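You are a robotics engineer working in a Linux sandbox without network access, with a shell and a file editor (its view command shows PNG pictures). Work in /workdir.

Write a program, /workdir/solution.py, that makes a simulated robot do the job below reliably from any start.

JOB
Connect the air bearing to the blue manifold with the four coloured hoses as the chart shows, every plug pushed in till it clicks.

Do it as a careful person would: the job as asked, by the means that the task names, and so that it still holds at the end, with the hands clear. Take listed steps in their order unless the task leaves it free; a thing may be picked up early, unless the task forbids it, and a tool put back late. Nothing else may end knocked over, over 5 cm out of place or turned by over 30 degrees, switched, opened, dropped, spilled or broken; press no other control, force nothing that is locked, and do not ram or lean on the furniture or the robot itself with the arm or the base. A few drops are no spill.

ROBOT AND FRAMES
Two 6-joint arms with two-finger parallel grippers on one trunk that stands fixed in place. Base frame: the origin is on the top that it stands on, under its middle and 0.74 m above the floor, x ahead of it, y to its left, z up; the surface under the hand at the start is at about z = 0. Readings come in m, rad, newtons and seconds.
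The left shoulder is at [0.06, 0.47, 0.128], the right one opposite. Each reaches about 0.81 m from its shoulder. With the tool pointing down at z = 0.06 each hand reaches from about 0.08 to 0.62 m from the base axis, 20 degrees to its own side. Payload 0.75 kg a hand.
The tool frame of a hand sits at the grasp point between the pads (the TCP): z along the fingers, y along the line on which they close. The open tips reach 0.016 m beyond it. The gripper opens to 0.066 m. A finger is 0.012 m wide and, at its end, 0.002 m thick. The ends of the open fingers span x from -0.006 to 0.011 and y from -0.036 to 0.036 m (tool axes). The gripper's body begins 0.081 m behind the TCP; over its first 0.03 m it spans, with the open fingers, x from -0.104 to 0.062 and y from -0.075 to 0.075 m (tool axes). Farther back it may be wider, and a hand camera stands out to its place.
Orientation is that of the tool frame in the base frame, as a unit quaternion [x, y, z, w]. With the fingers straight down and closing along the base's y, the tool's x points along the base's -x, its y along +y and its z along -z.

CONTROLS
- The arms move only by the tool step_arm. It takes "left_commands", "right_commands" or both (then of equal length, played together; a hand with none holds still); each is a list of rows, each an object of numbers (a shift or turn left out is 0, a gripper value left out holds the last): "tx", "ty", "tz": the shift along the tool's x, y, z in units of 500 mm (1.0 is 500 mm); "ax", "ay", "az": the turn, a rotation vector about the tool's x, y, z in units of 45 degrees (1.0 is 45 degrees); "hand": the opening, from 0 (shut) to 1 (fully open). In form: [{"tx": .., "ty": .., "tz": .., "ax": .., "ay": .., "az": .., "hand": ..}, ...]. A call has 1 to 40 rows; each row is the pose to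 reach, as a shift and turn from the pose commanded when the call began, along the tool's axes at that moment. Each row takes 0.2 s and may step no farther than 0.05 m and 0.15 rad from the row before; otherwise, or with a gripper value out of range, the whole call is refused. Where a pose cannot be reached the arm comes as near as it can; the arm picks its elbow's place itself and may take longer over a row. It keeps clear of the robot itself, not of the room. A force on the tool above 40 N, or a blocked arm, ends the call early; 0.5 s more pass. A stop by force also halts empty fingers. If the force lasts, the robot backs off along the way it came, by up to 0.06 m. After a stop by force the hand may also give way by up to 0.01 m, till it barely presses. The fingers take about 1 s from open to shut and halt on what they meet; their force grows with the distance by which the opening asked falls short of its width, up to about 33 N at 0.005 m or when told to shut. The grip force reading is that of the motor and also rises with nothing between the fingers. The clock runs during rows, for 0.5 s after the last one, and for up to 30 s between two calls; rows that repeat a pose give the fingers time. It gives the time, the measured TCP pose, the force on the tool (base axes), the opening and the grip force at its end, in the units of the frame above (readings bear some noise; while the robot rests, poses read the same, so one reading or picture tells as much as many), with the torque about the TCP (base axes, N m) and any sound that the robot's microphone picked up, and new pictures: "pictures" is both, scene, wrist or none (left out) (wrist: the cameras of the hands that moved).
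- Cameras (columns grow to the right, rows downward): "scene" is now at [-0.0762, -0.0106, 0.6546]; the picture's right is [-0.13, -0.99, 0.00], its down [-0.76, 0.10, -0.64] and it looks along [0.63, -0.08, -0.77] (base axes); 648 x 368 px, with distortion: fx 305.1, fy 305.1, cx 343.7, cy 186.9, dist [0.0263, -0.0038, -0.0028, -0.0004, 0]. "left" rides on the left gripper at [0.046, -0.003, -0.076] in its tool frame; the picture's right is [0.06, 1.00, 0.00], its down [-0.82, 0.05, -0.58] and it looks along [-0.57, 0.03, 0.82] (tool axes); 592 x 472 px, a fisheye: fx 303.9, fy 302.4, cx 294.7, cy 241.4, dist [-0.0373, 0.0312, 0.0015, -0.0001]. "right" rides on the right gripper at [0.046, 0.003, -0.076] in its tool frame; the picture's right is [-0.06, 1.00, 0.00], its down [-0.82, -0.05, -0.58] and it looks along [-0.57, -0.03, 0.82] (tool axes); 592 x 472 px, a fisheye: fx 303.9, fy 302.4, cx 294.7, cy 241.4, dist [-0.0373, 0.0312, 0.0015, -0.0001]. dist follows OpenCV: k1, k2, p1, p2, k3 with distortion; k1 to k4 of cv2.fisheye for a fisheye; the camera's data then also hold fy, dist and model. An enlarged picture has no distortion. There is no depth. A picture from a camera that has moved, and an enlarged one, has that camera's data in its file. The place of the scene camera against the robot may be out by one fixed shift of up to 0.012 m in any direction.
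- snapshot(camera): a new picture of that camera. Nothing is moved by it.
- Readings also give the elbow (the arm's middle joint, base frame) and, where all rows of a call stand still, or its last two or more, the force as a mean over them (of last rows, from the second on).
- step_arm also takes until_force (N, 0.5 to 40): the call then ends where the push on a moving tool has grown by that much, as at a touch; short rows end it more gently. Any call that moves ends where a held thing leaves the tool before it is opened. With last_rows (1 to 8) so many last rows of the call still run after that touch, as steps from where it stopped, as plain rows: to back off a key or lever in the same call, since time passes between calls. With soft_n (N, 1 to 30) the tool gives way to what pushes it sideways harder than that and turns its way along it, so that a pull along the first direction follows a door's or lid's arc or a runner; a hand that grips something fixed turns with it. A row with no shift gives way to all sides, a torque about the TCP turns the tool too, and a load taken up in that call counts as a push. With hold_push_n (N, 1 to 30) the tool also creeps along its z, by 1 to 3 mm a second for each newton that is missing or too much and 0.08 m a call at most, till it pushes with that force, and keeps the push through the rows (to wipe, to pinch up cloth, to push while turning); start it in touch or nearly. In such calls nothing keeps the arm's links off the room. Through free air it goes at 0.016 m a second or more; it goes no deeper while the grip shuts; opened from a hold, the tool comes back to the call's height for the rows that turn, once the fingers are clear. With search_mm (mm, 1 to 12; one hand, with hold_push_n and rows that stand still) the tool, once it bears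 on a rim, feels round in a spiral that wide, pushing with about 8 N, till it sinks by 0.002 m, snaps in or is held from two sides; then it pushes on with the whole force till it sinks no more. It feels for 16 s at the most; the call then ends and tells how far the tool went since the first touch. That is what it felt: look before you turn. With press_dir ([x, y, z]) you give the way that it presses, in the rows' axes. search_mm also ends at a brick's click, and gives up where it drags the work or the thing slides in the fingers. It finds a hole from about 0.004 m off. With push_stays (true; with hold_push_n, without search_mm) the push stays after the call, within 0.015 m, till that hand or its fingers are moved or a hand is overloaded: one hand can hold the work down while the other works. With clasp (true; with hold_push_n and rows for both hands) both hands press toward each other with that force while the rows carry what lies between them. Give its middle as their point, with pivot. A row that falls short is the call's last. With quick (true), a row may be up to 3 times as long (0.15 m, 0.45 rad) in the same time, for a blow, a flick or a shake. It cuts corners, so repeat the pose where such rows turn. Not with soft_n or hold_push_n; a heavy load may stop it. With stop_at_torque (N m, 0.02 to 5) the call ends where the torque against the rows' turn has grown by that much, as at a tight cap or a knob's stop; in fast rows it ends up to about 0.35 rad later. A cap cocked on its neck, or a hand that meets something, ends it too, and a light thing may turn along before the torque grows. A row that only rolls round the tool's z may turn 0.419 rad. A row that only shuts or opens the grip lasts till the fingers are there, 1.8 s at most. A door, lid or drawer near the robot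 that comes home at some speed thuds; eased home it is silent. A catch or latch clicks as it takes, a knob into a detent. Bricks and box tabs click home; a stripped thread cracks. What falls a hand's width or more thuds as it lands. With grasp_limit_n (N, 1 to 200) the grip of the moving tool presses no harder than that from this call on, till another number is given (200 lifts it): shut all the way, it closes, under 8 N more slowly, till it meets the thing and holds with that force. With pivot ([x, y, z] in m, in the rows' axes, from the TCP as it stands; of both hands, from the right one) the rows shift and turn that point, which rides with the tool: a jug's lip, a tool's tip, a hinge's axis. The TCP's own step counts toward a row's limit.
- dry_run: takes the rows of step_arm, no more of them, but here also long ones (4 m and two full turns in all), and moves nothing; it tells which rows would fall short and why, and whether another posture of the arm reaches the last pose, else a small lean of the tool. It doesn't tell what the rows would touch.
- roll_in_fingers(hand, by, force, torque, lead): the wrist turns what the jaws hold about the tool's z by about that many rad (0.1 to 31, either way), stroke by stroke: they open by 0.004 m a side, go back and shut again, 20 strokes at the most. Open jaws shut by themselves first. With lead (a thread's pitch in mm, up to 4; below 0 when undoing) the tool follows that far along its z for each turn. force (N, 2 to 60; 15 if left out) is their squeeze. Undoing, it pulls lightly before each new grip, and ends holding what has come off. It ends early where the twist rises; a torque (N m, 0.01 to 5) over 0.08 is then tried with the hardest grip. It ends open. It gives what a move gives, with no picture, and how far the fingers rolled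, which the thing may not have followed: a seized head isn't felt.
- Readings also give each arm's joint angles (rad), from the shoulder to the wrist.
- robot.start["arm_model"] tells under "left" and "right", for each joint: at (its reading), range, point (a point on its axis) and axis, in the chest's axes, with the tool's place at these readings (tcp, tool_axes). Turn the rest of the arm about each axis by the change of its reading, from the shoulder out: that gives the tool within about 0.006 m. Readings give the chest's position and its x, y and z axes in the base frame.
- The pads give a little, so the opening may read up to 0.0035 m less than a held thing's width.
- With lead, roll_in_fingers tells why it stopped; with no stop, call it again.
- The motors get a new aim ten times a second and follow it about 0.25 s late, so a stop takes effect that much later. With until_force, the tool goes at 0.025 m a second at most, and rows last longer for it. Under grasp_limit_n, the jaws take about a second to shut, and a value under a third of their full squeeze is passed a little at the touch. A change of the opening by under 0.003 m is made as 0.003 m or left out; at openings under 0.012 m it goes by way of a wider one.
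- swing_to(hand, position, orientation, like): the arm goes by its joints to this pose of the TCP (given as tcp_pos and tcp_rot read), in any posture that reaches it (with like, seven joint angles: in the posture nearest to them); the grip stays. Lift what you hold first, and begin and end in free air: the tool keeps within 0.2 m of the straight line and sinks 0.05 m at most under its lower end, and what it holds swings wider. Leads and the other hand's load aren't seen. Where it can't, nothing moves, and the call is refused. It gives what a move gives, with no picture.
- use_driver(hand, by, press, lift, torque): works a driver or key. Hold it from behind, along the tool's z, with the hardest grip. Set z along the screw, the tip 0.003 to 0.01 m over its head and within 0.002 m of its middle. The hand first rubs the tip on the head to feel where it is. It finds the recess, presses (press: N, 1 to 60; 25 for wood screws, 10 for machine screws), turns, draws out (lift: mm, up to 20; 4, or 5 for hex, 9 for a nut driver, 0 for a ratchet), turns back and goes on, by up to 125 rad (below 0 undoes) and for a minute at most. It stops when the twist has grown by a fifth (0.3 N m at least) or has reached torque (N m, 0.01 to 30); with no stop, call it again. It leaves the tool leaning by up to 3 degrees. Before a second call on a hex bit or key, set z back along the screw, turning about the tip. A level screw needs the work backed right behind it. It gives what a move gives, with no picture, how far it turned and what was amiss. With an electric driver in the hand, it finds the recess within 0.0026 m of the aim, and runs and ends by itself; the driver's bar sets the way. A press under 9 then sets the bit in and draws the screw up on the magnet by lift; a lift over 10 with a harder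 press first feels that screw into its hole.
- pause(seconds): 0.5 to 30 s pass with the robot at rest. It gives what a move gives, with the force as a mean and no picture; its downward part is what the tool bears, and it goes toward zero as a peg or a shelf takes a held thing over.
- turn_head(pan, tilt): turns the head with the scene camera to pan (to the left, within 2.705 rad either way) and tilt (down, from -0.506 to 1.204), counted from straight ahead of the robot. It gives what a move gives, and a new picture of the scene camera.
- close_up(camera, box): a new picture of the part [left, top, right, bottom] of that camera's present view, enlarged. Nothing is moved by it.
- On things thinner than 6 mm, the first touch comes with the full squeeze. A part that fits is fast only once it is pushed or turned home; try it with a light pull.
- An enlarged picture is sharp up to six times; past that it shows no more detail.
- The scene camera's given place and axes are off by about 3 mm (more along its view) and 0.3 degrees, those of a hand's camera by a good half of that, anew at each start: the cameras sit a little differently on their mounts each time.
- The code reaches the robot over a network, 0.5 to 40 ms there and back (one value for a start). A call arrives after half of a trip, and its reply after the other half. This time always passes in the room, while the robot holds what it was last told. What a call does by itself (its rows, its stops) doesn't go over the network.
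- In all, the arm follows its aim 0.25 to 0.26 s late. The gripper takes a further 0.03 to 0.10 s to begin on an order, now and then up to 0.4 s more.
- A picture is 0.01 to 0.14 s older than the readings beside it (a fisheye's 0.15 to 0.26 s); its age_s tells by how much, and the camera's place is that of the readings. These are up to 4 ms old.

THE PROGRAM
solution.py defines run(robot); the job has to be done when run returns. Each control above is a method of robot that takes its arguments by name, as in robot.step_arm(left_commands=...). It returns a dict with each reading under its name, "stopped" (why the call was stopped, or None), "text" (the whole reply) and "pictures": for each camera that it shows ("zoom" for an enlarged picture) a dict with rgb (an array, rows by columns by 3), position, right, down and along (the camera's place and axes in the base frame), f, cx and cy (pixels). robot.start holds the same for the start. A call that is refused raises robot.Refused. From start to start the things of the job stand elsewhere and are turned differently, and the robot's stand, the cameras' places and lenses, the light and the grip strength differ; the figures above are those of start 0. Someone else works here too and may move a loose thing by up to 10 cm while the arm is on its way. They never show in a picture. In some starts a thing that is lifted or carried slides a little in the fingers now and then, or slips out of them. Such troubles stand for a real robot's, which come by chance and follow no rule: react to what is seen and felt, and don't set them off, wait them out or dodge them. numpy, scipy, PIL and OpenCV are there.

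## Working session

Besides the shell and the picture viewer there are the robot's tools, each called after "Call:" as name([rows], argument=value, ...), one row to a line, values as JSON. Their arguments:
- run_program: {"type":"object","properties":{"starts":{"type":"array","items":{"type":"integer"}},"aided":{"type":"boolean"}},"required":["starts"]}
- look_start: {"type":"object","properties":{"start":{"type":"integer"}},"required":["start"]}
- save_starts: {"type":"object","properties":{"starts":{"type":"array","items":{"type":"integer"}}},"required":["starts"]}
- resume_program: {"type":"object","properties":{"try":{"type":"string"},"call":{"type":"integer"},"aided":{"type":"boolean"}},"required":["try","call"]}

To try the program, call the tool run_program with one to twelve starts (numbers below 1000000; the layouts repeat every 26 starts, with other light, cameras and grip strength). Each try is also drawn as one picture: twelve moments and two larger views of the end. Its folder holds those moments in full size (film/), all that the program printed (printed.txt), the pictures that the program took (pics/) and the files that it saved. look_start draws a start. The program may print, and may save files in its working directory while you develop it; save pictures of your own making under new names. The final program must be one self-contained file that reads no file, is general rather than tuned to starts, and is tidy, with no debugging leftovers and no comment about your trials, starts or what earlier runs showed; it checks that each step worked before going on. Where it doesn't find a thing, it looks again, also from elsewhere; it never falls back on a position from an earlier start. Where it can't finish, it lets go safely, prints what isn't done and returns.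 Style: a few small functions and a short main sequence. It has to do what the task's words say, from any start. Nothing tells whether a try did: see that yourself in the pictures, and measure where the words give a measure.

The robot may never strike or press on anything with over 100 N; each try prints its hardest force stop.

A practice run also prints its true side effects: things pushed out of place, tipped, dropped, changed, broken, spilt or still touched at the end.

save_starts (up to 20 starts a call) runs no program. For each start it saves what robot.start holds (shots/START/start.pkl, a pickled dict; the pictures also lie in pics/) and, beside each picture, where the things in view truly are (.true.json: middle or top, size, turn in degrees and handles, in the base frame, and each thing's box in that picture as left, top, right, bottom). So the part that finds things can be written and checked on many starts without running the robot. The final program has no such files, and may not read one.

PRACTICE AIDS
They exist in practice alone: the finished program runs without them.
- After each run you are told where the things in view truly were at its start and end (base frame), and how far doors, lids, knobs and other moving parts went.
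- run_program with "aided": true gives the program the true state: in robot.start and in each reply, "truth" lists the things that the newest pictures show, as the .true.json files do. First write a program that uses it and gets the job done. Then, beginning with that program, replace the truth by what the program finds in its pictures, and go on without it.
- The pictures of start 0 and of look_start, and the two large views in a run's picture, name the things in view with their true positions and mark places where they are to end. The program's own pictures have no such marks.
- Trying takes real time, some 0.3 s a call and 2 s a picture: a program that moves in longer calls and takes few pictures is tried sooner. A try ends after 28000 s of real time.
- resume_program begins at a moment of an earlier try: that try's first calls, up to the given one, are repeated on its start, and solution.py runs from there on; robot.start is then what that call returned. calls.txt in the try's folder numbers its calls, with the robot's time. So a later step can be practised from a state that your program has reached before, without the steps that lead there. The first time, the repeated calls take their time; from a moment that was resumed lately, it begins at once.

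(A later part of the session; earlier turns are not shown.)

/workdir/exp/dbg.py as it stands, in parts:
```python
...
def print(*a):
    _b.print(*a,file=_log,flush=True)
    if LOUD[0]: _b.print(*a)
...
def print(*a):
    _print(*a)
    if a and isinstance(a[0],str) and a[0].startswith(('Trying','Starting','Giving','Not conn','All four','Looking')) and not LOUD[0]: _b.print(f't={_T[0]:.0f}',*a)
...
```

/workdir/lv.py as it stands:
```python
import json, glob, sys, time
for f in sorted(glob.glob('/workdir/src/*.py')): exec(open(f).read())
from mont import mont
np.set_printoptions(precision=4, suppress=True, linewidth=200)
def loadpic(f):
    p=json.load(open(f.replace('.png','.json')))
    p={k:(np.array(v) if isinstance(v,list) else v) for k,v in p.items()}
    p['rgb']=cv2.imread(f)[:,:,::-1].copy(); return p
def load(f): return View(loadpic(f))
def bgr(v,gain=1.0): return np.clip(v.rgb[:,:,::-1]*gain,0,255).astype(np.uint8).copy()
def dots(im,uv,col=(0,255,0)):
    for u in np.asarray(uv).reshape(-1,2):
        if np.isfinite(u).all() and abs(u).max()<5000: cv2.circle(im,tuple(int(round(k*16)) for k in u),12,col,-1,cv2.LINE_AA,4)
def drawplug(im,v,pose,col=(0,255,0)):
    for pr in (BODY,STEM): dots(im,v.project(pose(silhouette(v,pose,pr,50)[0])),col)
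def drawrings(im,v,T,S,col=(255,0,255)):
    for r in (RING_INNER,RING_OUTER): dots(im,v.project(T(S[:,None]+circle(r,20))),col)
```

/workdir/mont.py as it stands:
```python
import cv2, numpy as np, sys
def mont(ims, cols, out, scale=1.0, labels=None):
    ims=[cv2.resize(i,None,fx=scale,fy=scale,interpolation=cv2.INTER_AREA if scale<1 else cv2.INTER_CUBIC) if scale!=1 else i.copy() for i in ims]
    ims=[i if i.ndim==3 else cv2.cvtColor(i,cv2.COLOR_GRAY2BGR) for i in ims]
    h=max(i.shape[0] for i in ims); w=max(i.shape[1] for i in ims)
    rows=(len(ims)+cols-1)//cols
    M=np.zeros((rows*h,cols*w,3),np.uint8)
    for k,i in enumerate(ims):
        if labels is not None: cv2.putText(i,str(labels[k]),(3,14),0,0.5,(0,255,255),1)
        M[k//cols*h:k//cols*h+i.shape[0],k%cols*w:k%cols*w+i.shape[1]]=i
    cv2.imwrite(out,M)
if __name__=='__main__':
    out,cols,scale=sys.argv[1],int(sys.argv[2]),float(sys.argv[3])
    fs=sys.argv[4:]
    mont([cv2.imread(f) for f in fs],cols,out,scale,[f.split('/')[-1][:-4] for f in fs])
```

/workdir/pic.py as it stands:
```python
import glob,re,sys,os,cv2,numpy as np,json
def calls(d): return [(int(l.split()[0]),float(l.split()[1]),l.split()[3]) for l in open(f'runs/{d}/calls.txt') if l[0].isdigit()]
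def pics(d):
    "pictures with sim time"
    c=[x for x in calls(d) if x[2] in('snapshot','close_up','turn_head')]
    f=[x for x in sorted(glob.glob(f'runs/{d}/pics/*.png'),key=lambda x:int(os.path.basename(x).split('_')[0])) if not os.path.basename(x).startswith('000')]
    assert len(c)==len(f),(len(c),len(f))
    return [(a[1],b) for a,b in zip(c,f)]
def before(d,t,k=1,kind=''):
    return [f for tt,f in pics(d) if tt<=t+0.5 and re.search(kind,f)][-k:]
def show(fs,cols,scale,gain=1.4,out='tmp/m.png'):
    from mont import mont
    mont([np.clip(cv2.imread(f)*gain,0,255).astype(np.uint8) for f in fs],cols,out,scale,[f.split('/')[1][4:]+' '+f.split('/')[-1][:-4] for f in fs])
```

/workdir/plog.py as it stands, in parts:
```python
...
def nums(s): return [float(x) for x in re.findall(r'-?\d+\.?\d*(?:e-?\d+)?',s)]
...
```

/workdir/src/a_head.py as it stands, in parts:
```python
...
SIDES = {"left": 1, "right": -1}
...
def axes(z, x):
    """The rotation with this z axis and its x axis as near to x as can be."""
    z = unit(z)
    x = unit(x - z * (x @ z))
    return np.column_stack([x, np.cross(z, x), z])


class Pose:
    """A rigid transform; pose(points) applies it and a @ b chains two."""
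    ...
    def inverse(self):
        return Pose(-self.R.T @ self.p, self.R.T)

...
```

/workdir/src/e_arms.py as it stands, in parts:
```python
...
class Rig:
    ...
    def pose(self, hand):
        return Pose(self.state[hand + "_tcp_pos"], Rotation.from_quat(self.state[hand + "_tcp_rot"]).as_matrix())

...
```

Call:
run_program(starts=[1022,1051,1054,1014,1012,1006,1016,1026,1042,1057], aided=true)

```text
start 1022: the program ran to its end; ended at 804 s after 888 calls; force stops 1, the hardest at 40 N; side effects: none; picture: runs/045_start1022/film.png
truly, at the start (base frame, m): blue test hose middle [0.369, 0.256, 0.004]; blue hose plug middle [0.3, 0.188, 0.008], turned 142.0 degrees; blue hose plug middle [0.358, 0.16, 0.008], turned 153.0 degrees; yellow test hose middle [0.115, -0.3, 0.004]; yellow hose plug middle [0.081, -0.21, 0.008], turned 178.0 degrees; yellow hose plug middle [0.144, -0.208, 0.008], turned 6.0 degrees; red test hose middle [0.22, 0.053, 0.027]; red hose plug middle [0.128, 0.029, 0.008], turned -37.0 degrees; red hose plug middle [0.18, -0.013, 0.008], turned -28.0 degrees; green test hose middle [0.349, -0.361, 0.004]; green hose plug middle [0.32, -0.268, 0.008], turned 174.0 degrees; green hose plug middle [0.384, -0.27, 0.008], turned 171.0 degrees; hose chart middle [0.529, -0.03, 0.133], turned -92.0 degrees
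truly, at the end (base frame, m): blue test hose middle [0.303, -0.021, 0.133]; blue hose plug middle [0.291, -0.085, 0.046], turned 26.0 degrees; blue hose plug middle [0.333, 0.035, 0.046], turned 6.0 degrees; yellow test hose middle [0.257, -0.026, 0.131]; yellow hose plug middle [0.207, -0.085, 0.046], turned 8.0 degrees; yellow hose plug middle [0.291, 0.035, 0.046], turned 16.0 degrees; red test hose middle [0.268, -0.05, 0.093]; red hose plug middle [0.249, 0.035, 0.046], turned -167.0 degrees; red hose plug middle [0.333, -0.085, 0.046], turned 126.0 degrees; green test hose middle [0.22, -0.025, 0.136]; green hose plug middle [0.207, 0.035, 0.046], turned 157.0 degrees; green hose plug middle [0.249, -0.085, 0.051], turned 168.0 degrees
t=123 Looking: revisit red right
t=268 Looking: revisit yellow left
t=297 Looking: revisit yellow right
t=476 Looking: revisit red right
t=535 Looking: revisit blue left
t=561 Looking: revisit blue left
t=708 Looking: revisit blue right
t=716 Starting over: a move was stopped (stopped in row 6 (right hand): the force on the tool passed its limit at 40 N (the readings are from after the stop); the commanded pose is now the measured one).
t=723 Looking: revisit blue right
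t=754 Looking: revisit green right
t=777 Looking: revisit green right
t=804 Not connected: blue, green, red

start 1051: the program ran to its end; ended at 673 s after 757 calls; force stops 0; side effects: none; picture: runs/045_start1051/film.png
truly, at the start (base frame, m): blue test hose middle [0.44, 0.139, 0.004]; blue hose plug middle [0.394, 0.055, 0.008], turned 158.0 degrees; blue hose plug middle [0.457, 0.044, 0.008], turned 169.0 degrees; yellow test hose middle [0.242, -0.508, 0.004]; yellow hose plug middle [0.257, -0.413, 0.008], turned 149.0 degrees; yellow hose plug middle [0.313, -0.443, 0.008], turned -24.0 degrees; red test hose middle [0.256, 0.121, 0.004]; red hose plug middle [0.254, 0.024, 0.008], turned 19.0 degrees; red hose plug middle [0.315, 0.044, 0.008], turned -163.0 degrees; green test hose middle [0.437, -0.512, 0.004]; green hose plug middle [0.425, -0.416, 0.008], turned 164.0 degrees; green hose plug middle [0.487, -0.429, 0.008], turned 161.0 degrees
truly, at the end (base frame, m): blue test hose middle [0.418, -0.127, 0.133]; blue hose plug middle [0.433, -0.065, 0.046], turned 177.0 degrees; blue hose plug middle [0.391, -0.185, 0.046], turned 157.0 degrees; yellow test hose middle [0.358, -0.125, 0.131]; yellow hose plug middle [0.307, -0.185, 0.046], turned 7.0 degrees; yellow hose plug middle [0.391, -0.065, 0.046], turned 23.0 degrees; red test hose middle [0.387, -0.126, 0.131]; red hose plug middle [0.433, -0.185, 0.046], turned 10.0 degrees; red hose plug middle [0.349, -0.065, 0.046], turned 18.0 degrees; green test hose middle [0.333, -0.125, 0.134]; green hose plug middle [0.349, -0.185, 0.046], turned 7.0 degrees; green hose plug middle [0.307, -0.065, 0.046], turned 33.0 degrees
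t=285 Looking: revisit yellow right
t=309 Looking: revisit yellow right
t=464 Looking: revisit blue left
t=648 Looking: revisit green right
t=674 All four hoses are connected.

start 1054: the program ran to its end; ended at 709 s after 782 calls; force stops 0; side effects: none; picture: runs/045_start1054/film.png
truly, at the start (base frame, m): blue test hose middle [0.4, 0.342, 0.004]; blue hose plug middle [0.358, 0.254, 0.008], turned 161.0 degrees; blue hose plug middle [0.422, 0.247, 0.008], turned 173.0 degrees; yellow test hose middle [0.093, -0.308, 0.004]; yellow hose plug middle [0.122, -0.216, 0.008], turned 140.0 degrees; yellow hose plug middle [0.174, -0.254, 0.008], turned -33.0 degrees; red test hose middle [0.214, 0.302, 0.004]; red hose plug middle [0.231, 0.207, 0.008], turned 30.0 degrees; red hose plug middle [0.287, 0.239, 0.008], turned -152.0 degrees; green test hose middle [0.26, -0.276, 0.004]; green hose plug middle [0.245, -0.18, 0.008], turned 166.0 degrees; green hose plug middle [0.308, -0.192, 0.008], turned 163.0 degrees; hose chart middle [0.479, -0.041, 0.133], turned -85.0 degrees
truly, at the end (base frame, m): blue test hose middle [0.271, 0.071, 0.133]; blue hose plug middle [0.283, 0.135, 0.046], turned 173.0 degrees; blue hose plug middle [0.241, 0.015, 0.046], turned -172.0 degrees; yellow test hose middle [0.193, 0.077, 0.131]; yellow hose plug middle [0.241, 0.135, 0.046], turned 175.0 degrees; yellow hose plug middle [0.157, 0.015, 0.046], turned 175.0 degrees; red test hose middle [0.235, 0.073, 0.131]; red hose plug middle [0.283, 0.015, 0.046], turned -1.0 degrees; red hose plug middle [0.199, 0.135, 0.046], turned 10.0 degrees; green test hose middle [0.169, 0.074, 0.133]; green hose plug middle [0.157, 0.135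, 0.046], turned 144.0 degrees; green hose plug middle [0.199, 0.015, 0.046], turned 169.0 degrees
t=296 Looking: revisit yellow right
t=335 Looking: revisit yellow right
t=522 Looking: revisit blue left
t=552 Looking: revisit blue left
t=709 Not connected: blue, yellow

start 1014: the program ran to its end; ended at 735 s after 773 calls; force stops 0; side effects: none; picture: runs/045_start1014/film.png
truly, at the start (base frame, m): blue test hose middle [0.381, 0.255, 0.006]; blue hose plug middle [0.427, 0.172, 0.008], turned 36.0 degrees; blue hose plug middle [0.459, 0.204, 0.008], turned 37.0 degrees; yellow test hose middle [0.245, -0.347, 0.004]; yellow hose plug middle [0.189, -0.268, 0.008], turned -167.0 degrees; yellow hose plug middle [0.251, -0.25, 0.008], turned 20.0 degrees; red test hose middle [0.312, 0.272, 0.006]; red hose plug middle [0.251, 0.196, 0.008], turned 161.0 degrees; red hose plug middle [0.317, 0.174, 0.008], turned 164.0 degrees; green test hose middle [0.389, -0.305, 0.004]; green hose plug middle [0.372, -0.21, 0.008], turned 161.0 degrees; green hose plug middle [0.435, -0.22, 0.008], turned 163.0 degrees; hose chart middle [0.617, -0.01, 0.133], turned -88.0 degrees
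truly, at the end (base frame, m): blue test hose middle [0.392, 0.014, 0.112]; blue hose plug middle [0.341, -0.036, 0.046], turned 62.0 degrees; blue hose plug middle [0.383, 0.085, 0.046], turned -86.0 degrees; yellow test hose middle [0.303, 0.025, 0.131]; yellow hose plug middle [0.257, -0.035, 0.046], turned 6.0 degrees; yellow hose plug middle [0.341, 0.085, 0.046], turned -5.0 degrees; red test hose middle [0.329, 0.022, 0.13]; red hose plug middle [0.383, -0.035, 0.046], turned 19.0 degrees; red hose plug middle [0.299, 0.085, 0.046], turned 18.0 degrees; green test hose middle [0.265, 0.023, 0.133]; green hose plug middle [0.257, 0.085, 0.046], turned 169.0 degrees; green hose plug middle [0.299, -0.035, 0.047], turned 155.0 degrees
t=276 Looking: revisit yellow right
t=345 Trying again: the blue plug is not where it was expected.
t=396 Trying again: the hand pushes the blue hose away.
t=638 Looking: revisit green left
t=673 Looking: revisit green right
t=694 Looking: revisit green right
t=735 All four hoses are connected.

start 1012: the program ran to its end; ended at 744 s after 766 calls; force stops 0; side effects: none; picture: runs/045_start1012/film.png
truly, at the start (base frame, m): blue test hose middle [0.375, 0.138, 0.004]; blue hose plug middle [0.383, 0.042, 0.008], turned -169.0 degrees; blue hose plug middle [0.441, 0.067, 0.008], turned -158.0 degrees; yellow test hose middle [0.247, -0.472, 0.004]; yellow hose plug middle [0.196, -0.39, 0.008], turned -170.0 degrees; yellow hose plug middle [0.258, -0.376, 0.008], turned 17.0 degrees; red test hose middle [0.185, 0.134, 0.004]; red hose plug middle [0.18, 0.037, 0.008], turned 17.0 degrees; red hose plug middle [0.241, 0.055, 0.008], turned -165.0 degrees; green test hose middle [0.359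, -0.458, 0.004]; green hose plug middle [0.345, -0.362, 0.008], turned 160.0 degrees; green hose plug middle [0.408, -0.374, 0.008], turned 162.0 degrees; hose chart middle [0.555, -0.204, 0.133], turned -87.0 degrees
truly, at the end (base frame, m): blue test hose middle [0.319, -0.126, 0.134]; blue hose plug middle [0.333, -0.065, 0.046], turned 170.0 degrees; blue hose plug middle [0.291, -0.185, 0.046], turned 157.0 degrees; yellow test hose middle [0.241, -0.121, 0.131]; yellow hose plug middle [0.291, -0.065, 0.046], turned 157.0 degrees; yellow hose plug middle [0.207, -0.185, 0.046], turned 164.0 degrees; red test hose middle [0.285, -0.126, 0.131]; red hose plug middle [0.333, -0.185, 0.046], turned 47.0 degrees; red hose plug middle [0.249, -0.065, 0.046], turned -28.0 degrees; green test hose middle [0.234, -0.123, 0.133]; green hose plug middle [0.249, -0.185, 0.046], turned 14.0 degrees; green hose plug middle [0.207, -0.065, 0.046], turned 27.0 degrees; hose chart middle [0.555, -0.204, 0.133], turned -87.0 degrees
t=44 Trying again: the hand pushes the red hose away.
t=73 Trying again: the red plug is not where it was expected.
t=345 Looking: revisit yellow right
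t=499 Looking: revisit blue right
t=526 Looking: revisit yellow right
t=546 Looking: revisit blue right
t=696 Looking: revisit green right
t=716 Looking: revisit green right
t=744 All four hoses are connected.

start 1006: the program ran to its end; ended at 727 s after 759 calls; force stops 0; side effects: none; picture: runs/045_start1006/film.png
truly, at the start (base frame, m): blue test hose middle [0.298, 0.245, 0.004]; blue hose plug middle [0.329, 0.15, 0.008], turned -145.0 degrees; blue hose plug middle [0.388, 0.203, 0.008], turned -136.0 degrees; yellow test hose middle [0.232, -0.392, 0.004]; yellow hose plug middle [0.187, -0.306, 0.008], turned -175.0 degrees; yellow hose plug middle [0.251, -0.297, 0.008], turned 12.0 degrees; red test hose middle [0.216, 0.306, 0.009]; red hose plug middle [0.193, 0.226, 0.01], turned -169.0 degrees; red hose plug middle [0.219, 0.217, 0.008], turned 177.0 degrees; green test hose middle [0.474, -0.33, 0.004]; green hose plug middle [0.437, -0.24, 0.008], turned 180.0 degrees; green hose plug middle [0.501, -0.237, 0.008], turned 176.0 degrees; hose chart middle [0.586, 0.092, 0.133], turned -98.0 degrees
truly, at the end (base frame, m): blue test hose middle [0.354, 0.024, 0.136]; blue hose plug middle [0.341, -0.035, 0.046], turned 23.0 degrees; blue hose plug middle [0.383, 0.084, 0.051], turned 9.0 degrees; yellow test hose middle [0.304, 0.022, 0.135]; yellow hose plug middle [0.257, -0.035, 0.046], turned 11.0 degrees; yellow hose plug middle [0.34, 0.084, 0.053], turned 9.0 degrees; red test hose middle [0.342, 0.022, 0.132]; red hose plug middle [0.299, 0.085, 0.046], turned 149.0 degrees; red hose plug middle [0.383, -0.035, 0.046], turned -148.0 degrees; green test hose middle [0.267, 0.021, 0.132]; green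 hose plug middle [0.257, 0.085, 0.046], turned 167.0 degrees; green hose plug middle [0.299, -0.035, 0.046], turned 162.0 degrees
t=37 Trying again: the red plug is not where it was expected.
t=67 Trying again: the red plug is not where it was expected.
t=303 Looking: revisit yellow left
t=336 Looking: revisit yellow left
t=358 Looking: revisit yellow right
t=509 Looking: revisit red right
t=535 Looking: revisit red right
t=696 Looking: revisit green left
t=726 Not connected: red, yellow

start 1016: the program ran to its end; ended at 811 s after 906 calls; force stops 0; side effects: none; picture: runs/045_start1016/film.png
truly, at the start (base frame, m): blue test hose middle [0.482, 0.216, 0.004]; blue hose plug middle [0.439, 0.129, 0.008], turned 160.0 degrees; blue hose plug middle [0.503, 0.121, 0.008], turned 172.0 degrees; yellow test hose middle [0.29, -0.441, 0.004]; yellow hose plug middle [0.221, -0.373, 0.008], turned -157.0 degrees; yellow hose plug middle [0.279, -0.345, 0.008], turned 30.0 degrees; red test hose middle [0.25, 0.221, 0.004]; red hose plug middle [0.234, 0.125, 0.008], turned 10.0 degrees; red hose plug middle [0.297, 0.136, 0.008], turned -172.0 degrees; green test hose middle [0.376, -0.436, 0.004]; green hose plug middle [0.352, -0.342, 0.008], turned 171.0 degrees; green hose plug middle [0.416, -0.347, 0.008], turned 168.0 degrees; hose chart middle [0.64, -0.221, 0.133], turned -89.0 degrees
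truly, at the end (base frame, m): blue test hose middle [0.42, -0.077, 0.14]; blue hose plug middle [0.433, -0.016, 0.051], turned 166.0 degrees; blue hose plug middle [0.392, -0.134, 0.054], turned 148.0 degrees; yellow test hose middle [0.356, -0.076, 0.131]; yellow hose plug middle [0.307, -0.135, 0.046], turned 10.0 degrees; yellow hose plug middle [0.391, -0.015, 0.046], turned 9.0 degrees; red test hose middle [0.383, -0.079, 0.131]; red hose plug middle [0.433, -0.135, 0.046], turned 23.0 degrees; red hose plug middle [0.349, -0.015, 0.046], turned 27.0 degrees; green test hose middle [0.335, -0.078, 0.133]; green hose plug middle [0.349, -0.135, 0.046], turned 10.0 degrees; green hose plug middle [0.307, -0.015, 0.046], turned 1.0 degrees
t=130 Looking: revisit red right
t=333 Looking: revisit yellow left
t=503 Looking: revisit blue left
t=541 Looking: revisit blue left
t=570 Looking: revisit blue right
t=594 Looking: revisit blue right
t=776 Looking: revisit green right
t=811 Not connected: blue

start 1026: the program ran to its end; ended at 763 s after 811 calls; force stops 0; side effects: none; picture: runs/045_start1026/film.png
truly, at the start (base frame, m): blue test hose middle [0.331, 0.223, 0.004]; blue hose plug middle [0.323, 0.127, 0.008], turned -178.0 degrees; blue hose plug middle [0.385, 0.143, 0.008], turned -166.0 degrees; yellow test hose middle [0.15, -0.289, 0.004]; yellow hose plug middle [0.075, -0.228, 0.008], turned -152.0 degrees; yellow hose plug middle [0.129, -0.194, 0.008], turned 36.0 degrees; red test hose middle [0.234, 0.224, 0.004]; red hose plug middle [0.16, 0.163, 0.008], turned -31.0 degrees; red hose plug middle [0.214, 0.13, 0.008], turned 147.0 degrees; green test hose middle [0.302, -0.401, 0.004]; green hose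 plug middle [0.315, -0.305, 0.008], turned 149.0 degrees; green hose plug middle [0.372, -0.334, 0.008], turned 146.0 degrees; hose chart middle [0.544, -0.062, 0.133], turned -95.0 degrees
truly, at the end (base frame, m): blue test hose middle [0.303, -0.024, 0.133]; blue hose plug middle [0.291, -0.085, 0.046], turned 22.0 degrees; blue hose plug middle [0.333, 0.035, 0.046], turned 14.0 degrees; yellow test hose middle [0.256, -0.025, 0.131]; yellow hose plug middle [0.207, -0.085, 0.046], turned 15.0 degrees; yellow hose plug middle [0.291, 0.035, 0.046], turned 14.0 degrees; red test hose middle [0.284, -0.027, 0.131]; red hose plug middle [0.333, -0.085, 0.046], turned 14.0 degrees; red hose plug middle [0.249, 0.035, 0.046], turned 13.0 degrees; green test hose middle [0.221, -0.026, 0.133]; green hose plug middle [0.207, 0.035, 0.046], turned 178.0 degrees; green hose plug middle [0.249, -0.085, 0.046], turned 168.0 degrees
t=279 Looking: revisit yellow left
t=598 Looking: revisit blue left
t=621 Looking: revisit blue left
t=642 Looking: revisit blue right
t=681 Looking: revisit blue right
t=704 Looking: revisit green right
t=728 Looking: revisit green right
t=763 Not connected: blue

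start 1042: the program ran to its end; ended at 667 s after 742 calls; force stops 0; side effects: none; picture: runs/045_start1042/film.png
truly, at the start (base frame, m): blue test hose middle [0.482, 0.216, 0.004]; blue hose plug middle [0.439, 0.129, 0.008], turned 160.0 degrees; blue hose plug middle [0.503, 0.121, 0.008], turned 172.0 degrees; yellow test hose middle [0.29, -0.441, 0.004]; yellow hose plug middle [0.221, -0.373, 0.008], turned -157.0 degrees; yellow hose plug middle [0.279, -0.345, 0.008], turned 30.0 degrees; red test hose middle [0.25, 0.221, 0.004]; red hose plug middle [0.234, 0.125, 0.008], turned 10.0 degrees; red hose plug middle [0.297, 0.136, 0.008], turned -172.0 degrees; green test hose middle [0.376, -0.436, 0.004]; green hose plug middle [0.352, -0.342, 0.008], turned 171.0 degrees; green hose plug middle [0.416, -0.347, 0.008], turned 168.0 degrees; hose chart middle [0.64, -0.221, 0.133], turned -89.0 degrees
truly, at the end (base frame, m): blue test hose middle [0.403, -0.072, 0.133]; blue hose plug middle [0.391, -0.135, 0.046], turned 18.0 degrees; blue hose plug middle [0.433, -0.015, 0.046], turned 28.0 degrees; yellow test hose middle [0.341, -0.07, 0.131]; yellow hose plug middle [0.391, -0.015, 0.046], turned 159.0 degrees; yellow hose plug middle [0.307, -0.135, 0.046], turned 153.0 degrees; red test hose middle [0.399, -0.075, 0.131]; red hose plug middle [0.349, -0.015, 0.046], turned 172.0 degrees; red hose plug middle [0.433, -0.135, 0.046], turned 170.0 degrees; green test hose middle [0.332, -0.075, 0.134]; green hose plug middle [0.349, -0.135, 0.046], turned 19.0 degrees; green hose plug middle [0.307, -0.015, 0.046], turned 22.0 degrees
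t=140 Looking: revisit red left
t=179 Looking: revisit red right
t=475 Looking: revisit blue right
t=637 Looking: revisit green right
t=667 All four hoses are connected.

start 1057: the program ran to its end; ended at 821 s after 865 calls; force stops 0; side effects: none; picture: runs/045_start1057/film.png
truly, at the start (base frame, m): blue test hose middle [0.387, 0.194, 0.004]; blue hose plug middle [0.319, 0.124, 0.008], turned 143.0 degrees; blue hose plug middle [0.377, 0.097, 0.008], turned 154.0 degrees; yellow test hose middle [0.051, -0.265, 0.004]; yellow hose plug middle [0.081, -0.174, 0.008], turned 139.0 degrees; yellow hose plug middle [0.132, -0.213, 0.008], turned -33.0 degrees; red test hose middle [0.103, 0.164, 0.004]; red hose plug middle [0.135, 0.073, 0.008], turned 39.0 degrees; red hose plug middle [0.185, 0.113, 0.008], turned -143.0 degrees; green test hose middle [0.31, -0.426, 0.004]; green hose plug middle [0.321, -0.329, 0.008], turned 151.0 degrees; green hose plug middle [0.378, -0.357, 0.008], turned 147.0 degrees; hose chart middle [0.562, -0.024, 0.133], turned -92.0 degrees
truly, at the end (base frame, m): blue test hose middle [0.321, -0.027, 0.133]; blue hose plug middle [0.333, 0.035, 0.046], turned 170.0 degrees; blue hose plug middle [0.291, -0.085, 0.046], turned -175.0 degrees; yellow test hose middle [0.256, -0.024, 0.131]; yellow hose plug middle [0.207, -0.085, 0.046], turned 8.0 degrees; yellow hose plug middle [0.291, 0.035, 0.046], turned 17.0 degrees; red test hose middle [0.298, -0.025, 0.131]; red hose plug middle [0.249, 0.035, 0.046], turned 161.0 degrees; red hose plug middle [0.333, -0.085, 0.046], turned 157.0 degrees; green test hose middle [0.222, -0.028, 0.136]; green hose plug middle [0.208, 0.035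, 0.052], turned 161.0 degrees; green hose plug middle [0.249, -0.085, 0.046], turned 169.0 degrees
t=123 Looking: revisit red right
t=279 Looking: revisit yellow left
t=320 Looking: revisit yellow right
t=490 Looking: revisit blue left
t=513 Looking: revisit blue left
t=653 Looking: revisit blue right
t=676 Looking: revisit blue right
t=698 Looking: revisit green left
t=728 Looking: revisit green left
t=753 Looking: revisit yellow right
t=794 Looking: revisit green right
t=821 Not connected: blue, green, yellow
```

```bash
cd /workdir; cat > t32.py <<'E'
import glob,re,numpy as np,pickle
from plog import nums
from pic import pics
out=[]
for d in sorted(glob.glob('runs/045_start*')):
    P=pics(d[5:]); meas=[]; tr=[]
    for l in open(d+'/log.txt'):
        w=l.split()
        if w[:1]==['pic']: k=int(w[1])
        if w[:1]==['plug_depth']: n=nums(l); meas.append((w[1],np.array(n[:3]),n[3]))
        if w[:1]==['truth']: tr.append((w[1],np.array(nums(l))))
        if w[:1]==['unseated']:
            for c,s,m in meas:
                cand=[p for cc,p in tr if cc==c and np.linalg.norm((p-s)[:2])<0.02]
                if cand: out.append((d[5:],P[k][1],c,s,m,62-cand[0][2]*1000))
            meas=[];tr=[]
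pickle.dump(out,open('tmp/depths.pkl','wb'))
print(len(out))
import collections
T=collections.defaultdict(list)
for d,f,c,s,m,t in out: T[(c,'seated' if t>=15 else 'proud')].append((m,t))
for k in sorted(T): print(k,sorted(collections.Counter(m if k[1]=='seated' else (t,m) for m,t in T[k]).items()))
E
python3 t32.py
```

```text
577
('blue', 'proud') [((np.float64(8.0), 6.5), 3), ((np.float64(9.0), 0.0), 1), ((np.float64(10.0), 9.0), 1), ((np.float64(10.0), 10.0), 1), ((np.float64(11.0), 0.0), 1), ((np.float64(11.0), 9.5), 2), ((np.float64(11.0), 10.0), 3), ((np.float64(11.0), 10.5), 9), ((np.float64(11.0), 14.5), 1), ((np.float64(11.0), 15.0), 4)]
('blue', 'seated') [(0.0, 43), (14.0, 4), (14.5, 7), (15.0, 7), (15.5, 29), (16.0, 9)]
('green', 'proud') [((np.float64(9.0), 9.5), 1), ((np.float64(10.0), 0.0), 1), ((np.float64(10.0), 7.0), 5), ((np.float64(10.0), 7.5), 2), ((np.float64(10.0), 10.0), 1), ((np.float64(11.0), 0.0), 4), ((np.float64(11.0), 9.0), 1), ((np.float64(11.0), 9.5), 1), ((np.float64(11.0), 10.5), 7), ((np.float64(11.0), 11.0), 3), ((np.float64(11.0), 11.5), 8)]
('green', 'seated') [(15.0, 2), (15.5, 5), (16.0, 17), (16.5, 10), (17.0, 2)]
('red', 'proud') [((np.float64(11.0), 9.0), 1), ((np.float64(11.0), 11.0), 2), ((np.float64(11.0), 11.5), 3)]
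('red', 'seated') [(0.0, 14), (14.5, 18), (15.0, 32), (15.5, 84), (16.0, 38), (16.5, 9), (17.0, 5)]
('yellow', 'proud') [((np.float64(9.0), 9.5), 7), ((np.float64(10.0), 9.5), 1), ((np.float64(11.0), 9.0), 2), ((np.float64(11.0), 9.5), 5), ((np.float64(11.0), 10.0), 1), ((np.float64(11.0), 10.5), 4), ((np.float64(11.0), 11.0), 2), ((np.float64(12.0), 10.5), 1)]
('yellow', 'seated') [(0.0, 7), (14.0, 5), (14.5, 19), (15.0, 39), (15.5, 16), (16.0, 28), (16.5, 17), (17.0, 11), (17.5, 4), (18.0, 7)]
```

```bash
cd /workdir && for s in 1022 1006 1016 1057; do echo "### $s"; python3 plog.py 045_start$s | grep -v "plug_depth\|truth" | awk '/=====/{p=/revisit/} p' | grep -v "Looking\|regrip" | cut -c1-330 | sed 's/^t=[0-9.]* p[0-9]* *//' | grep -v "^unseated\|^$" | head -44; done | cut -c1-300 | head -120
```

```text
### 1022
===== red revisit t=119.7
 r t=138.2 E(-2,1,4): (0,-0,-10|0,-1|8,5)
 r t=138.2 E(-2,1,4): (0,-0,-10|0,-1|8,4) F-0 (0,1,-9|0,-0|7,5) F3 (0,0,-9|-0,-0|8,6) F7 (0,0,-9|-0,-1|8,5) F10 (0,0,-10|0,-1|8,6) F13 (0,-0,-10|0,-2|8,4) F14 (0,-0,-11|0,-1|7,5) F18 (0,-0,-12|0,0|8,3) F21 (0,0,-12|0,-0|8,4) SNAP F18 LOCr[-7,-2,-5] (0,-1,-16|1,-0|6,2) F-1 LOCr[-6,-2,-6] (-0,-3,-16|0
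===== yellow revisit t=263.9
 l t=279.9 E(-1,-0,-4): (0,1,-11|0,4|6,4)
 l t=279.9 E(-1,-0,-5): (0,1,-11|0,4|6,4) F4 (0,-0,-10|0,-0|7,4) F8 (-0,-0,-10|-0,-0|7,5) F10 (0,-0,-10|-0,-0|7,4) F13 (-0,-0,-11|-0,-0|7,4) F16 (-0,-1,-12|-0,-0|6,4) F20 (0,-1,-12|-0,0|6,4) SNAP F17 (0,1,-16|0,4|6,4) F3 (-0,2,-16|0,6|6,3)
===== yellow revisit t=294.9
 r t=312.6 E(-1,-0,3): (-0,0,-11|-2,-1|9,4)
 r t=312.6 E(-2,-0,3): (-0,0,-11|-2,-1|8,5) F2 (-0,1,-11|-1,-1|8,4) F5 (-0,0,-10|-0,-1|8,4) F9 (0,-0,-10|1,-1|7,5) F11 (0,0,-11|0,-1|7,6) F15 (0,-0,-11|0,-1|8,5) F19 (-0,-0,-12|0,-1|8,4) SNAP F16 (-0,-0,-16|-0,-0|7,3) F1 LOCr[-6,-2,-3] (-0,-2,-15|0,-2|8,2)
===== red revisit t=472.7
 r t=491.8 E(-2,0,3): (0,-6,-14|1,-4|4,3)
 r t=491.8 E(-2,0,3): (1,-8,-14|1,-7|5,3) F-0 (1,-10,-13|2,-7|5,2) F-1 (1,-12,-12|2,-7|6,2) F-0 LOCr[-8,-1,-5] (1,-14,-13|2,-7|6,2) F2 (0,-10,-15|2,-1|5,2) F5 LOCr[-10,-1,-4] (0,-9,-15|1,0|5,2) F11 (0,-10,-15|0,-0|5,3) F14 (0,-8,-15|-0,1|5,3) F19 (0,-8,-15|-1,1|5,3) F19 (0,-9,-17|-1,-0|5,2) F0 (0,-1
 r t=516.8 E(-2,0,3): (1,-10,-14|2,-11|4,2) F0 (1,-9,-14|2,-9|6,2) F0 (0,-6,-15|0,-5|6,3) F3 LOCr[-8,-2,-5] (-0,-2,-15|-0,2|7,2) F7 (-0,-2,-15|-0,3|7,2) F12 LOCr[-8,-2,-6] (-0,-1,-16|-1,3|7,2) F-0 LOCr[-7,-2,-6] (-0,-1,-16|-2,3|6,2)
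===== blue revisit t=532.7
 l t=553.0 E(2,-1,-3): (-0,-0,-16|0,2|6,2)
 l t=553.0 E(2,-1,-4): (-0,-0,-16|1,2|6,2) LOCl[-7,-10,-3] (-0,-0,-16|1,2|6,2)
===== blue revisit t=558.4
 l t=573.3 E(2,-1,-4): (0,1,-16|1,4|6,2)
 l t=573.3 E(1,-1,-4): (0,1,-16|0,4|6,2) LOCl[-7,-10,-3] (0,1,-16|1,4|6,2)
===== blue revisit t=704.1
>> step_arm ['stopped in row 6 (right hand): the force on the tool passed its limit at 40 N (the readings are from after the stop); the commanded pose is now the measure
Starting over: a move was stopped (stopped in row 6 (right hand): the force on the tool passed its limit at 40 N (the readings are from after the stop); the commanded pos
===== blue revisit t=720.7
 r t=742.2 E(-2,0,3): (-0,-3,-15|-2,-3|5,2)
 r t=742.2 E(-2,0,3): (-0,-2,-15|-2,-2|5,3) F8 LOCr[-5,-3,-5] (-0,1,-16|-0,1|7,2) F4 F2 LOCr[-5,-3,-5] (-0,-0,-16|-0,-2|7,2)
===== green revisit t=751.9
 r t=770.4 E(-0,0,3): (0,4,-16|0,4|6,5)
 r t=770.4 E(-0,0,3): (0,5,-17|-0,5|6,5) (1,5,-17|0,6|5,6)
===== green revisit t=774.8
 r t=790.6 E(-0,0,3): (-0,0,-14|-1,-1|5,6)
 r t=790.6 E(-0,0,3): (-0,0,-14|-1,-1|5,6) F8 (0,-0,-14|-0,-1|6,6) F12 (0,0,-15|0,1|6,5) F12 (0,1,-16|1,2|6,5) F5 F-0 (0,1,-16|1,1|6,4)
Not connected: blue, green, red
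### 1006
===== yellow revisit t=299.5
 l t=315.4 E(0,0,-4): (0,-2,-14|0,-2|6,5)
 l t=315.4 E(0,0,-4): (0,-2,-14|0,-2|6,5) F5 (0,-2,-14|-0,-1|5,5) F10 (0,-1,-14|0,-1|6,5) F12 (0,-1,-14|0,-1|5,5) F16 (0,-2,-15|0,-1|5,4) F20 (0,-2,-14|0,-1|6,4) F22 (0,-3,-14|0,-2|6,4) F24 (0,-2,-15|0,-1|6,5) F26 (0,-0,-16|-0,2|5,5) F7 F0 (-1,8,-17|-2,18|4,4)
===== yellow revisit t=333.6
 l t=350.7 E(0,0,-4): (1,5,-18|1,13|5,6)
 l t=350.7 E(0,0,-4): (1,5,-18|1,14|4,5) (1,5,-18|1,13|4,5)
===== yellow revisit t=355.5
 r t=371.2 E(2,3,-3): (0,-0,-14|0,-1|5,5)
 r t=371.2 E(2,3,-3): (0,1,-14|0,-1|6,4) F7 (0,0,-14|-0,-2|6,5) F10 (-0,-0,-14|-0,-1|5,4) F10 (0,-0,-14|0,1|6,4) F13 (-0,1,-13|-0,3|6,5) SNAP F11 (0,2,-19|0,1|6,3) F4 F-1 (0,1,-20|0,-2|6,2)
===== red revisit t=505.8
 r t=523.5 E(3,3,-3): (0,2,-14|0,1|5,3)
 r t=523.5 E(3,2,-3): (0,2,-14|0,0|6,3) F-0 (0,1,-15|0,0|5,2) F2 (0,1,-15|0,-0|6,2) F5 (0,0,-16|0,-1|7,3) F1 (0,-0,-16|0,-2|8,3)
===== red revisit t=532.8
 r t=547.5 E(3,2,-3): (0,-6,-15|0,-6|4,3)
 r t=552.7 E(3,2,-3): (1,-7,-15|2,-8|4,2)
 r t=552.7 E(3,2,-3): (1,-9,-15|2,-11|6,3) F1 (1,-9,-15|0,-10|5,3) F2 (1,-8,-15|1,-8|6,2) F2 (-0,-1,-15|-0,2|8,3) F7 (-0,1,-15|-1,4|6,3) F11 (-0,1,-16|-0,1|6,3) F2 (-0,1,-16|-0,1|7,3)
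===== green revisit t=692.9
 l t=710.5 E(0,1,-4): (-0,-0,-10|-0,-0|7,4)
 l t=710.5 E(0,1,-4): (-0,-1,-10|-0,-1|7,4) F4 (-0,-1,-10|-0,-0|7,5) F9 (-0,-1,-10|-0,-0|7,6) F11 (0,-1,-11|0,-0|7,5) F12 (-0,-1,-11|0,-0|7,5) F17 (-0,-1,-12|0,-0|7,5) SNAP F12 (-0,-2,-13|-0,-2|6,4) F-0 (0,-1,-16|0,2|6,3)
Not connected: red, yellow
### 1016
===== red revisit t=126.1
 r t=145.0 E(6,3,-5): (0,1,-13|-0,1|5,4)
 r t=145.0 E(6,3,-5): (0,1,-14|-0,1|6,5) F-0 (0,1,-14|-0,1|6,5) F2 (0,2,-14|-0,1|6,5) F6 (0,1,-13|-0,0|5,5) F8 (-0,-0,-14|-0,-2|6,4) F11 (0,0,-14|1,-1|6,3) F13 (0,0,-14|1,0|6,4) F15 (0,0,-14|1,1|6,4) F17 (0,0,-13|0,2|6,4) SNAP F14 (0,1,-17|1,1|7,2) F0 LOCr[27,-1,15] (-0,-0,-17|0,-1|6,2)
===== yellow revisit t=329.3
 l t=350.1 E(-3,-0,2): (-0,1,-10|-0,3|7,6)
 l t=350.1 E(-3,-0,2): (0,0,-10|-0,2|8,7) (-0,0,-10|-0,3|8,7) F-0 (-0,-0,-10|-1,3|8,5)
 l t=355.6 E(-3,-0,2): (-0,-0,-10|-1,2|7,5) F0 (-0,-1,-9|-1,2|7,6) F1 (0,-1,-9|-0,2|7,6) F1 (0,-1,-9|0,0|7,6) F3 (0,-1,-9|1,1|7,6) F5 (0,-1,-9|0,0|8,5) F7 (0,-1,-10|-0,-1|8,5) F7 (-0,-1,-10|-0,-2|8,5) F10 (0,-1,-11|0,-1|7,6) F11 (-0,-1,-11|0,-1|7,5) F16 (-0,-0,-12|0,1|7,5) F18 (0,-1,-12|0,1|8,5) F18
===== blue revisit t=499.4
 l t=515.2 E(-5,1,-1): (0,1,-14|0,1|5,4)
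 l t=515.2 E(-5,1,-0): (0,0,-14|-0,1|6,4) F6 (0,-1,-14|-1,-0|6,5) F8 (0,-0,-14|-0,-0|6,6) F10 (0,-1,-15|-0,-1|6,5) F12 (0,-1,-14|-0,-0|5,6) F14 (-0,-0,-14|-1,0|5,5) F15 (-0,-1,-14|-1,-2|5,5) F17 (-0,-2,-15|-1,-2|6,6) F20 (-0,-2,-15|-1,-1|6,6) F21 (-0,-2,-15|-1,-1|6,6) F22 (-0,-1,-15|-1,-0|6,5) F22 (
===== blue revisit t=538.2
 l t=553.4 E(-1,-0,1): (-0,-0,-14|-1,-2|5,5)
 l t=553.4 E(-1,-0,1): (-0,-1,-14|-1,-2|5,4) F7 (-0,0,-14|-1,2|6,4) F7 (0,-0,-14|0,1|5,5) F9 (0,-1,-15|-0,1|5,4) F11 (0,-1,-15|0,1|6,5) F12 (0,0,-15|1,2|5,4) F13 (0,-1,-16|0,-2|6,6) F3 (0,-1,-16|1,-1|6,6)
===== blue revisit t=567.3
 r t=583.0 E(6,3,-6): (2,6,-15|5,13|5,1)
 r t=583.0 E(6,3,-6): (1,5,-15|2,12|6,5) F4 (1,4,-15|1,9|5,6) F8 (-0,4,-16|-2,4|5,5) F3 (-0,3,-17|-2,4|5,5)
===== blue revisit t=592.0
 r t=607.3 E(5,3,-5): (-0,-8,-12|3,-4|5,4)
 r t=607.3 E(6,3,-6): (-0,-9,-12|3,-5|4,5) F7 (0,-2,-12|2,11|5,5) F9 (-0,-4,-12|-0,8|5,4) F15 (-0,-2,-13|-0,5|4,4) F7 F4 (-0,-3,-12|0,5|6,4) F3 F0 (3,-0,-12|8,10|4,5)
 r t=620.3 E(6,3,-6): (3,0,-13|8,10|4,4) F2 (2,1,-14|3,5|4,6) F9 (1,-1,-14|1,1|4,7) F9 (-2,8,-19|-6,6|5,7) F-0 (-2,10,-23|-5,1|4,7)
===== green revisit t=772.8
 r t=788.7 E(6,3,-6): (0,0,-13|1,-0|6,5)
 r t=788.7 E(6,3,-6): (0,0,-14|1,-0|6,5) F5 (0,1,-14|1,1|5,5) F9 (0,-0,-13|-0,-1|6,4) F16 (0,-0,-14|-0,-2|6,3) F17 (0,-1,-14|-0,-1|6,5) F19 (0,-1,-14|0,-1|6,4) F22 (0,-2,-14|0,-3|6,3) F23 (0,-1,-14|0,-1|7,5) F29 (0,-1,-14|0,1|7,3) SNAP F24 LOCr[35,-1,16] (-0,-1,-16|1,-1|8,1) F4 F-0 LOCr[33,-1,16] (-
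Not connected: blue
### 1057
===== red revisit t=119.6
 r t=136.3 E(-1,-2,2): (-0,1,-13|-1,1|5,5)
 r t=136.3 E(-1,-2,2): (-0,1,-13|-1,1|5,6) F7 (0,1,-14|-0,1|5,5) F15 (0,2,-14|0,2|5,6) F13 (-0,2,-11|-0,2|6,5) F19 (0,2,-11|0,1|8,4) F23 (0,2,-11|-0,0|7,4) F26 (0,1,-11|1,-1|7,6) F25 (0,2,-11|1,0|7,5) F27 (0,2,-12|1,0|7,5) F32 (0,2,-12|1,0|8,4) F26 (0,2,-12|1,0|7,3) F29 (0,2,-12|1,-0|8,4) SNAP F26 L
===== yellow revisit t=275.2
 l t=294.2 E(-0,-2,-2): (0,-0,-10|2,0|4,6)
 l t=294.2 E(0,-2,-1): (0,-1,-10|1,-1|4,4) F1 (0,-1,-10|2,-1|4,6) F1 (0,-3,-10|-0,-2|3,5) F7 (0,-3,-11|-1,-0|5,5) F10 (0,-2,-11|-0,2|5,6) F13 (0,-2,-12|0,3|5,5) F13 (0,-2,-13|1,1|5,4) F15 (0,-2,-12|0,-0|6,4) F15 (-0,-2,-13|0,0|5,4) F20 (-0,-2,-13|0,-0|5,4) F25 (0,-2,-13|0,-1|5,3) F23 (-0,-2,-13|-0,-
===== yellow revisit t=317.9
 r t=333.1 E(-1,-2,2): (-0,2,-11|-1,-1|6,6)
 r t=333.1 E(-1,-2,2): (-0,1,-11|-1,-2|6,6) F7 (-0,2,-11|-0,-0|7,6) F10 (0,2,-11|-0,0|6,6) F13 (0,1,-11|0,-0|7,6) F18 (0,1,-11|1,-0|7,6) F17 (0,0,-12|0,-1|6,5) SNAP F18 (0,-0,-16|0,-3|6,2) F1 (0,-1,-16|0,-4|6,2)
===== blue revisit t=485.9
 l t=505.9 E(1,-2,-1): (0,1,-16|1,4|6,2)
 l t=505.9 E(1,-2,-2): (0,1,-16|2,3|6,2) (1,1,-16|2,4|5,2)
===== blue revisit t=510.8
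 l t=525.9 E(2,-2,-2): (0,2,-16|0,4|6,3)
 l t=525.9 E(2,-2,-2): (0,1,-16|1,3|5,3) (0,1,-16|0,3|5,2)
===== blue revisit t=648.9
 r t=668.6 E(-0,-2,2): (0,0,-16|-0,-1|6,3)
 r t=668.6 E(-0,-2,2): (0,0,-16|-0,-2|7,2) (-0,0,-16|-1,-1|7,2)
===== blue revisit t=673.3
 r t=688.1 E(-0,-2,2): (0,0,-16|-0,-1|7,2)
 r t=688.1 E(-2,-2,2): (-0,1,-16|-1,1|6,2) F5 F4 (0,1,-16|-1,1|6,2)
===== green revisit t=695.6
 l t=711.8 E(0,-2,-2): (0,2,-15|1,6|4,6)
 l t=711.8 E(0,-2,-1): (1,1,-15|2,5|4,5) F6 (2,7,-16|3,12|4,5) F0 (-1,10,-15|-2,13|4,4) F-1 (-2,7,-16|-3,10|4,4)
 l t=720.1 E(0,-2,-2): (-2,5,-16|-3,7|5,6) (-2,5,-17|-3,9|4,4)
===== green revisit t=725.1
 l t=740.7 E(0,-2,-2): (-0,-0,-15|1,4|4,5)
 l t=740.7 E(0,-2,-2): (0,-0,-15|1,4|4,6) F1 (0,-1,-15|1,1|4,4) F7 (-0,-2,-15|-0,-3|5,5) F7 (-1,-3,-16|-2,-3|5,5) F1 (-1,-4,-16|-2,-3|5,4)
===== yellow revisit t=750.6
 r t=769.2 E(-2,-2,3): (0,3,-14|0,4|5,2)
 r t=769.2 E(-0,-2,2): (-0,3,-14|-0,4|6,2) F2 LOCr[-1,-7,-3] (-2,-9,-14|-4,-9|4,2) F3 LOCr[-1,-7,-3] (-1,-6,-16|0,-5|4,2) LOCr[-1,-7,-3] (-1,-7,-15|0,-8|5,2) F6 LOCr[-2,-7,-3] (-1,-9,-15|-2,-9|4,2)
 r t=780.8 E(-2,-2,2): (-1,-8,-15|-2,-10|5,2) F1 (-1,-8,-15|-1,-7|5,2) F2 LOCr[-3,-7,-3] (-1,-7,-16|0,-2|5,2) LOCr[-3,-7,-3] (-1,-6,-16|0,-0|5,1)
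===== green revisit t=791.1
 r t=807.7 E(0,-2,2): (0,-0,-10|0,-2|6,6)
 r t=807.7 E(0,-2,2): (0,1,-11|-0,-2|6,6) F9 (0,2,-11|0,2|7,5) F9 (0,2,-11|-0,3|6,5) F9 (0,1,-14|-0,-3|6,4) SNAP F14 (0,-0,-16|0,-3|7,3) F4 (0,-0,-16|0,-3|6,3)
Not connected: blue, green, yellow
```

```bash
cd /workdir && cat > t33.py <<'E'
from lv import *
from pic import pics
from plog import nums
import re
def looks(d):
    "yield (time, colour, hand, view file, in-hand p, lean, depth, tcp pose, revisit?)"
    P=pics(d); out=[]; t=0; k=None; rv=False; lastzoom=None
    for l in open(f'runs/{d}/log.txt'):
        w=l.split()
        if l.startswith('====='): col=w[1]; rv='revisit' in l
        if w[:1]==['pic']:
            k=int(w[1])
            if 'zoom' in P[k][1]: lastzoom=k
        if w[:1]==['look']:
            n=nums(l); out.append(dict(t=P[lastzoom][0],c=col,h=w[1],f=P[lastzoom][1],p=np.array(n[11:14])/1000,lean=n[10],depth=n[2],q=n[5],rv=rv,off=n[:3]))
    return out
def cam_to_tool(h):
    s=SIDES[h]; return Pose([0.046,-0.003*s,-0.076],axes(np.array([-0.57,0.03*s,0.82]),np.array([0.06*s,1,0])))
def setup(L):
    v=load(L['f']); raw=loadpic(L['f']); return v
if __name__=='__main__':
    ims=[]
    for d,t in (('045_start1006',315.4),('045_start1016',515.2),('045_start1022',770.4),('045_start1022',491.8),('045_start1016',145.0),('045_start1057',711.8)):
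        L=min(looks(d),key=lambda L:abs(L['t']-t)); v=load(L['f'])
        # tool pose from the camera: position known, orientation from the logged lean
        P=pics(d); f0=[f for tt,f in P if tt<=t and f.endswith(L['h']+'.png')][-1]; v0=load(f0)
        T0=v0.pose@cam_to_tool(L['h']).inverse()
        # the enlarged view has a fixed rotation against the camera
        print(d,L['c'],L['h'],L['depth'],L['q'],L['p'],L['lean'])
        ims.append(bgr(v,1.5))
    mont(ims,3,'tmp/m.png',0.9)
E
python3 t33.py
```

```text
045_start1006 yellow left -13.5 0.58 [ 0.0057 -0.      0.008 ] 43.0
045_start1016 blue left -13.9 0.47 [0.006  0.0011 0.0081] 47.0
045_start1022 green right -16.4 0.57 [ 0.0062 -0.0023  0.0128] 42.0
045_start1022 red right -14.2 0.45 [ 0.0113 -0.0025  0.005 ] 49.0
045_start1016 red right -13.1 0.51 [ 0.0057 -0.      0.0092] 44.0
045_start1057 green left -14.8 0.42 [ 0.0052 -0.0013  0.0109] 51.0
```

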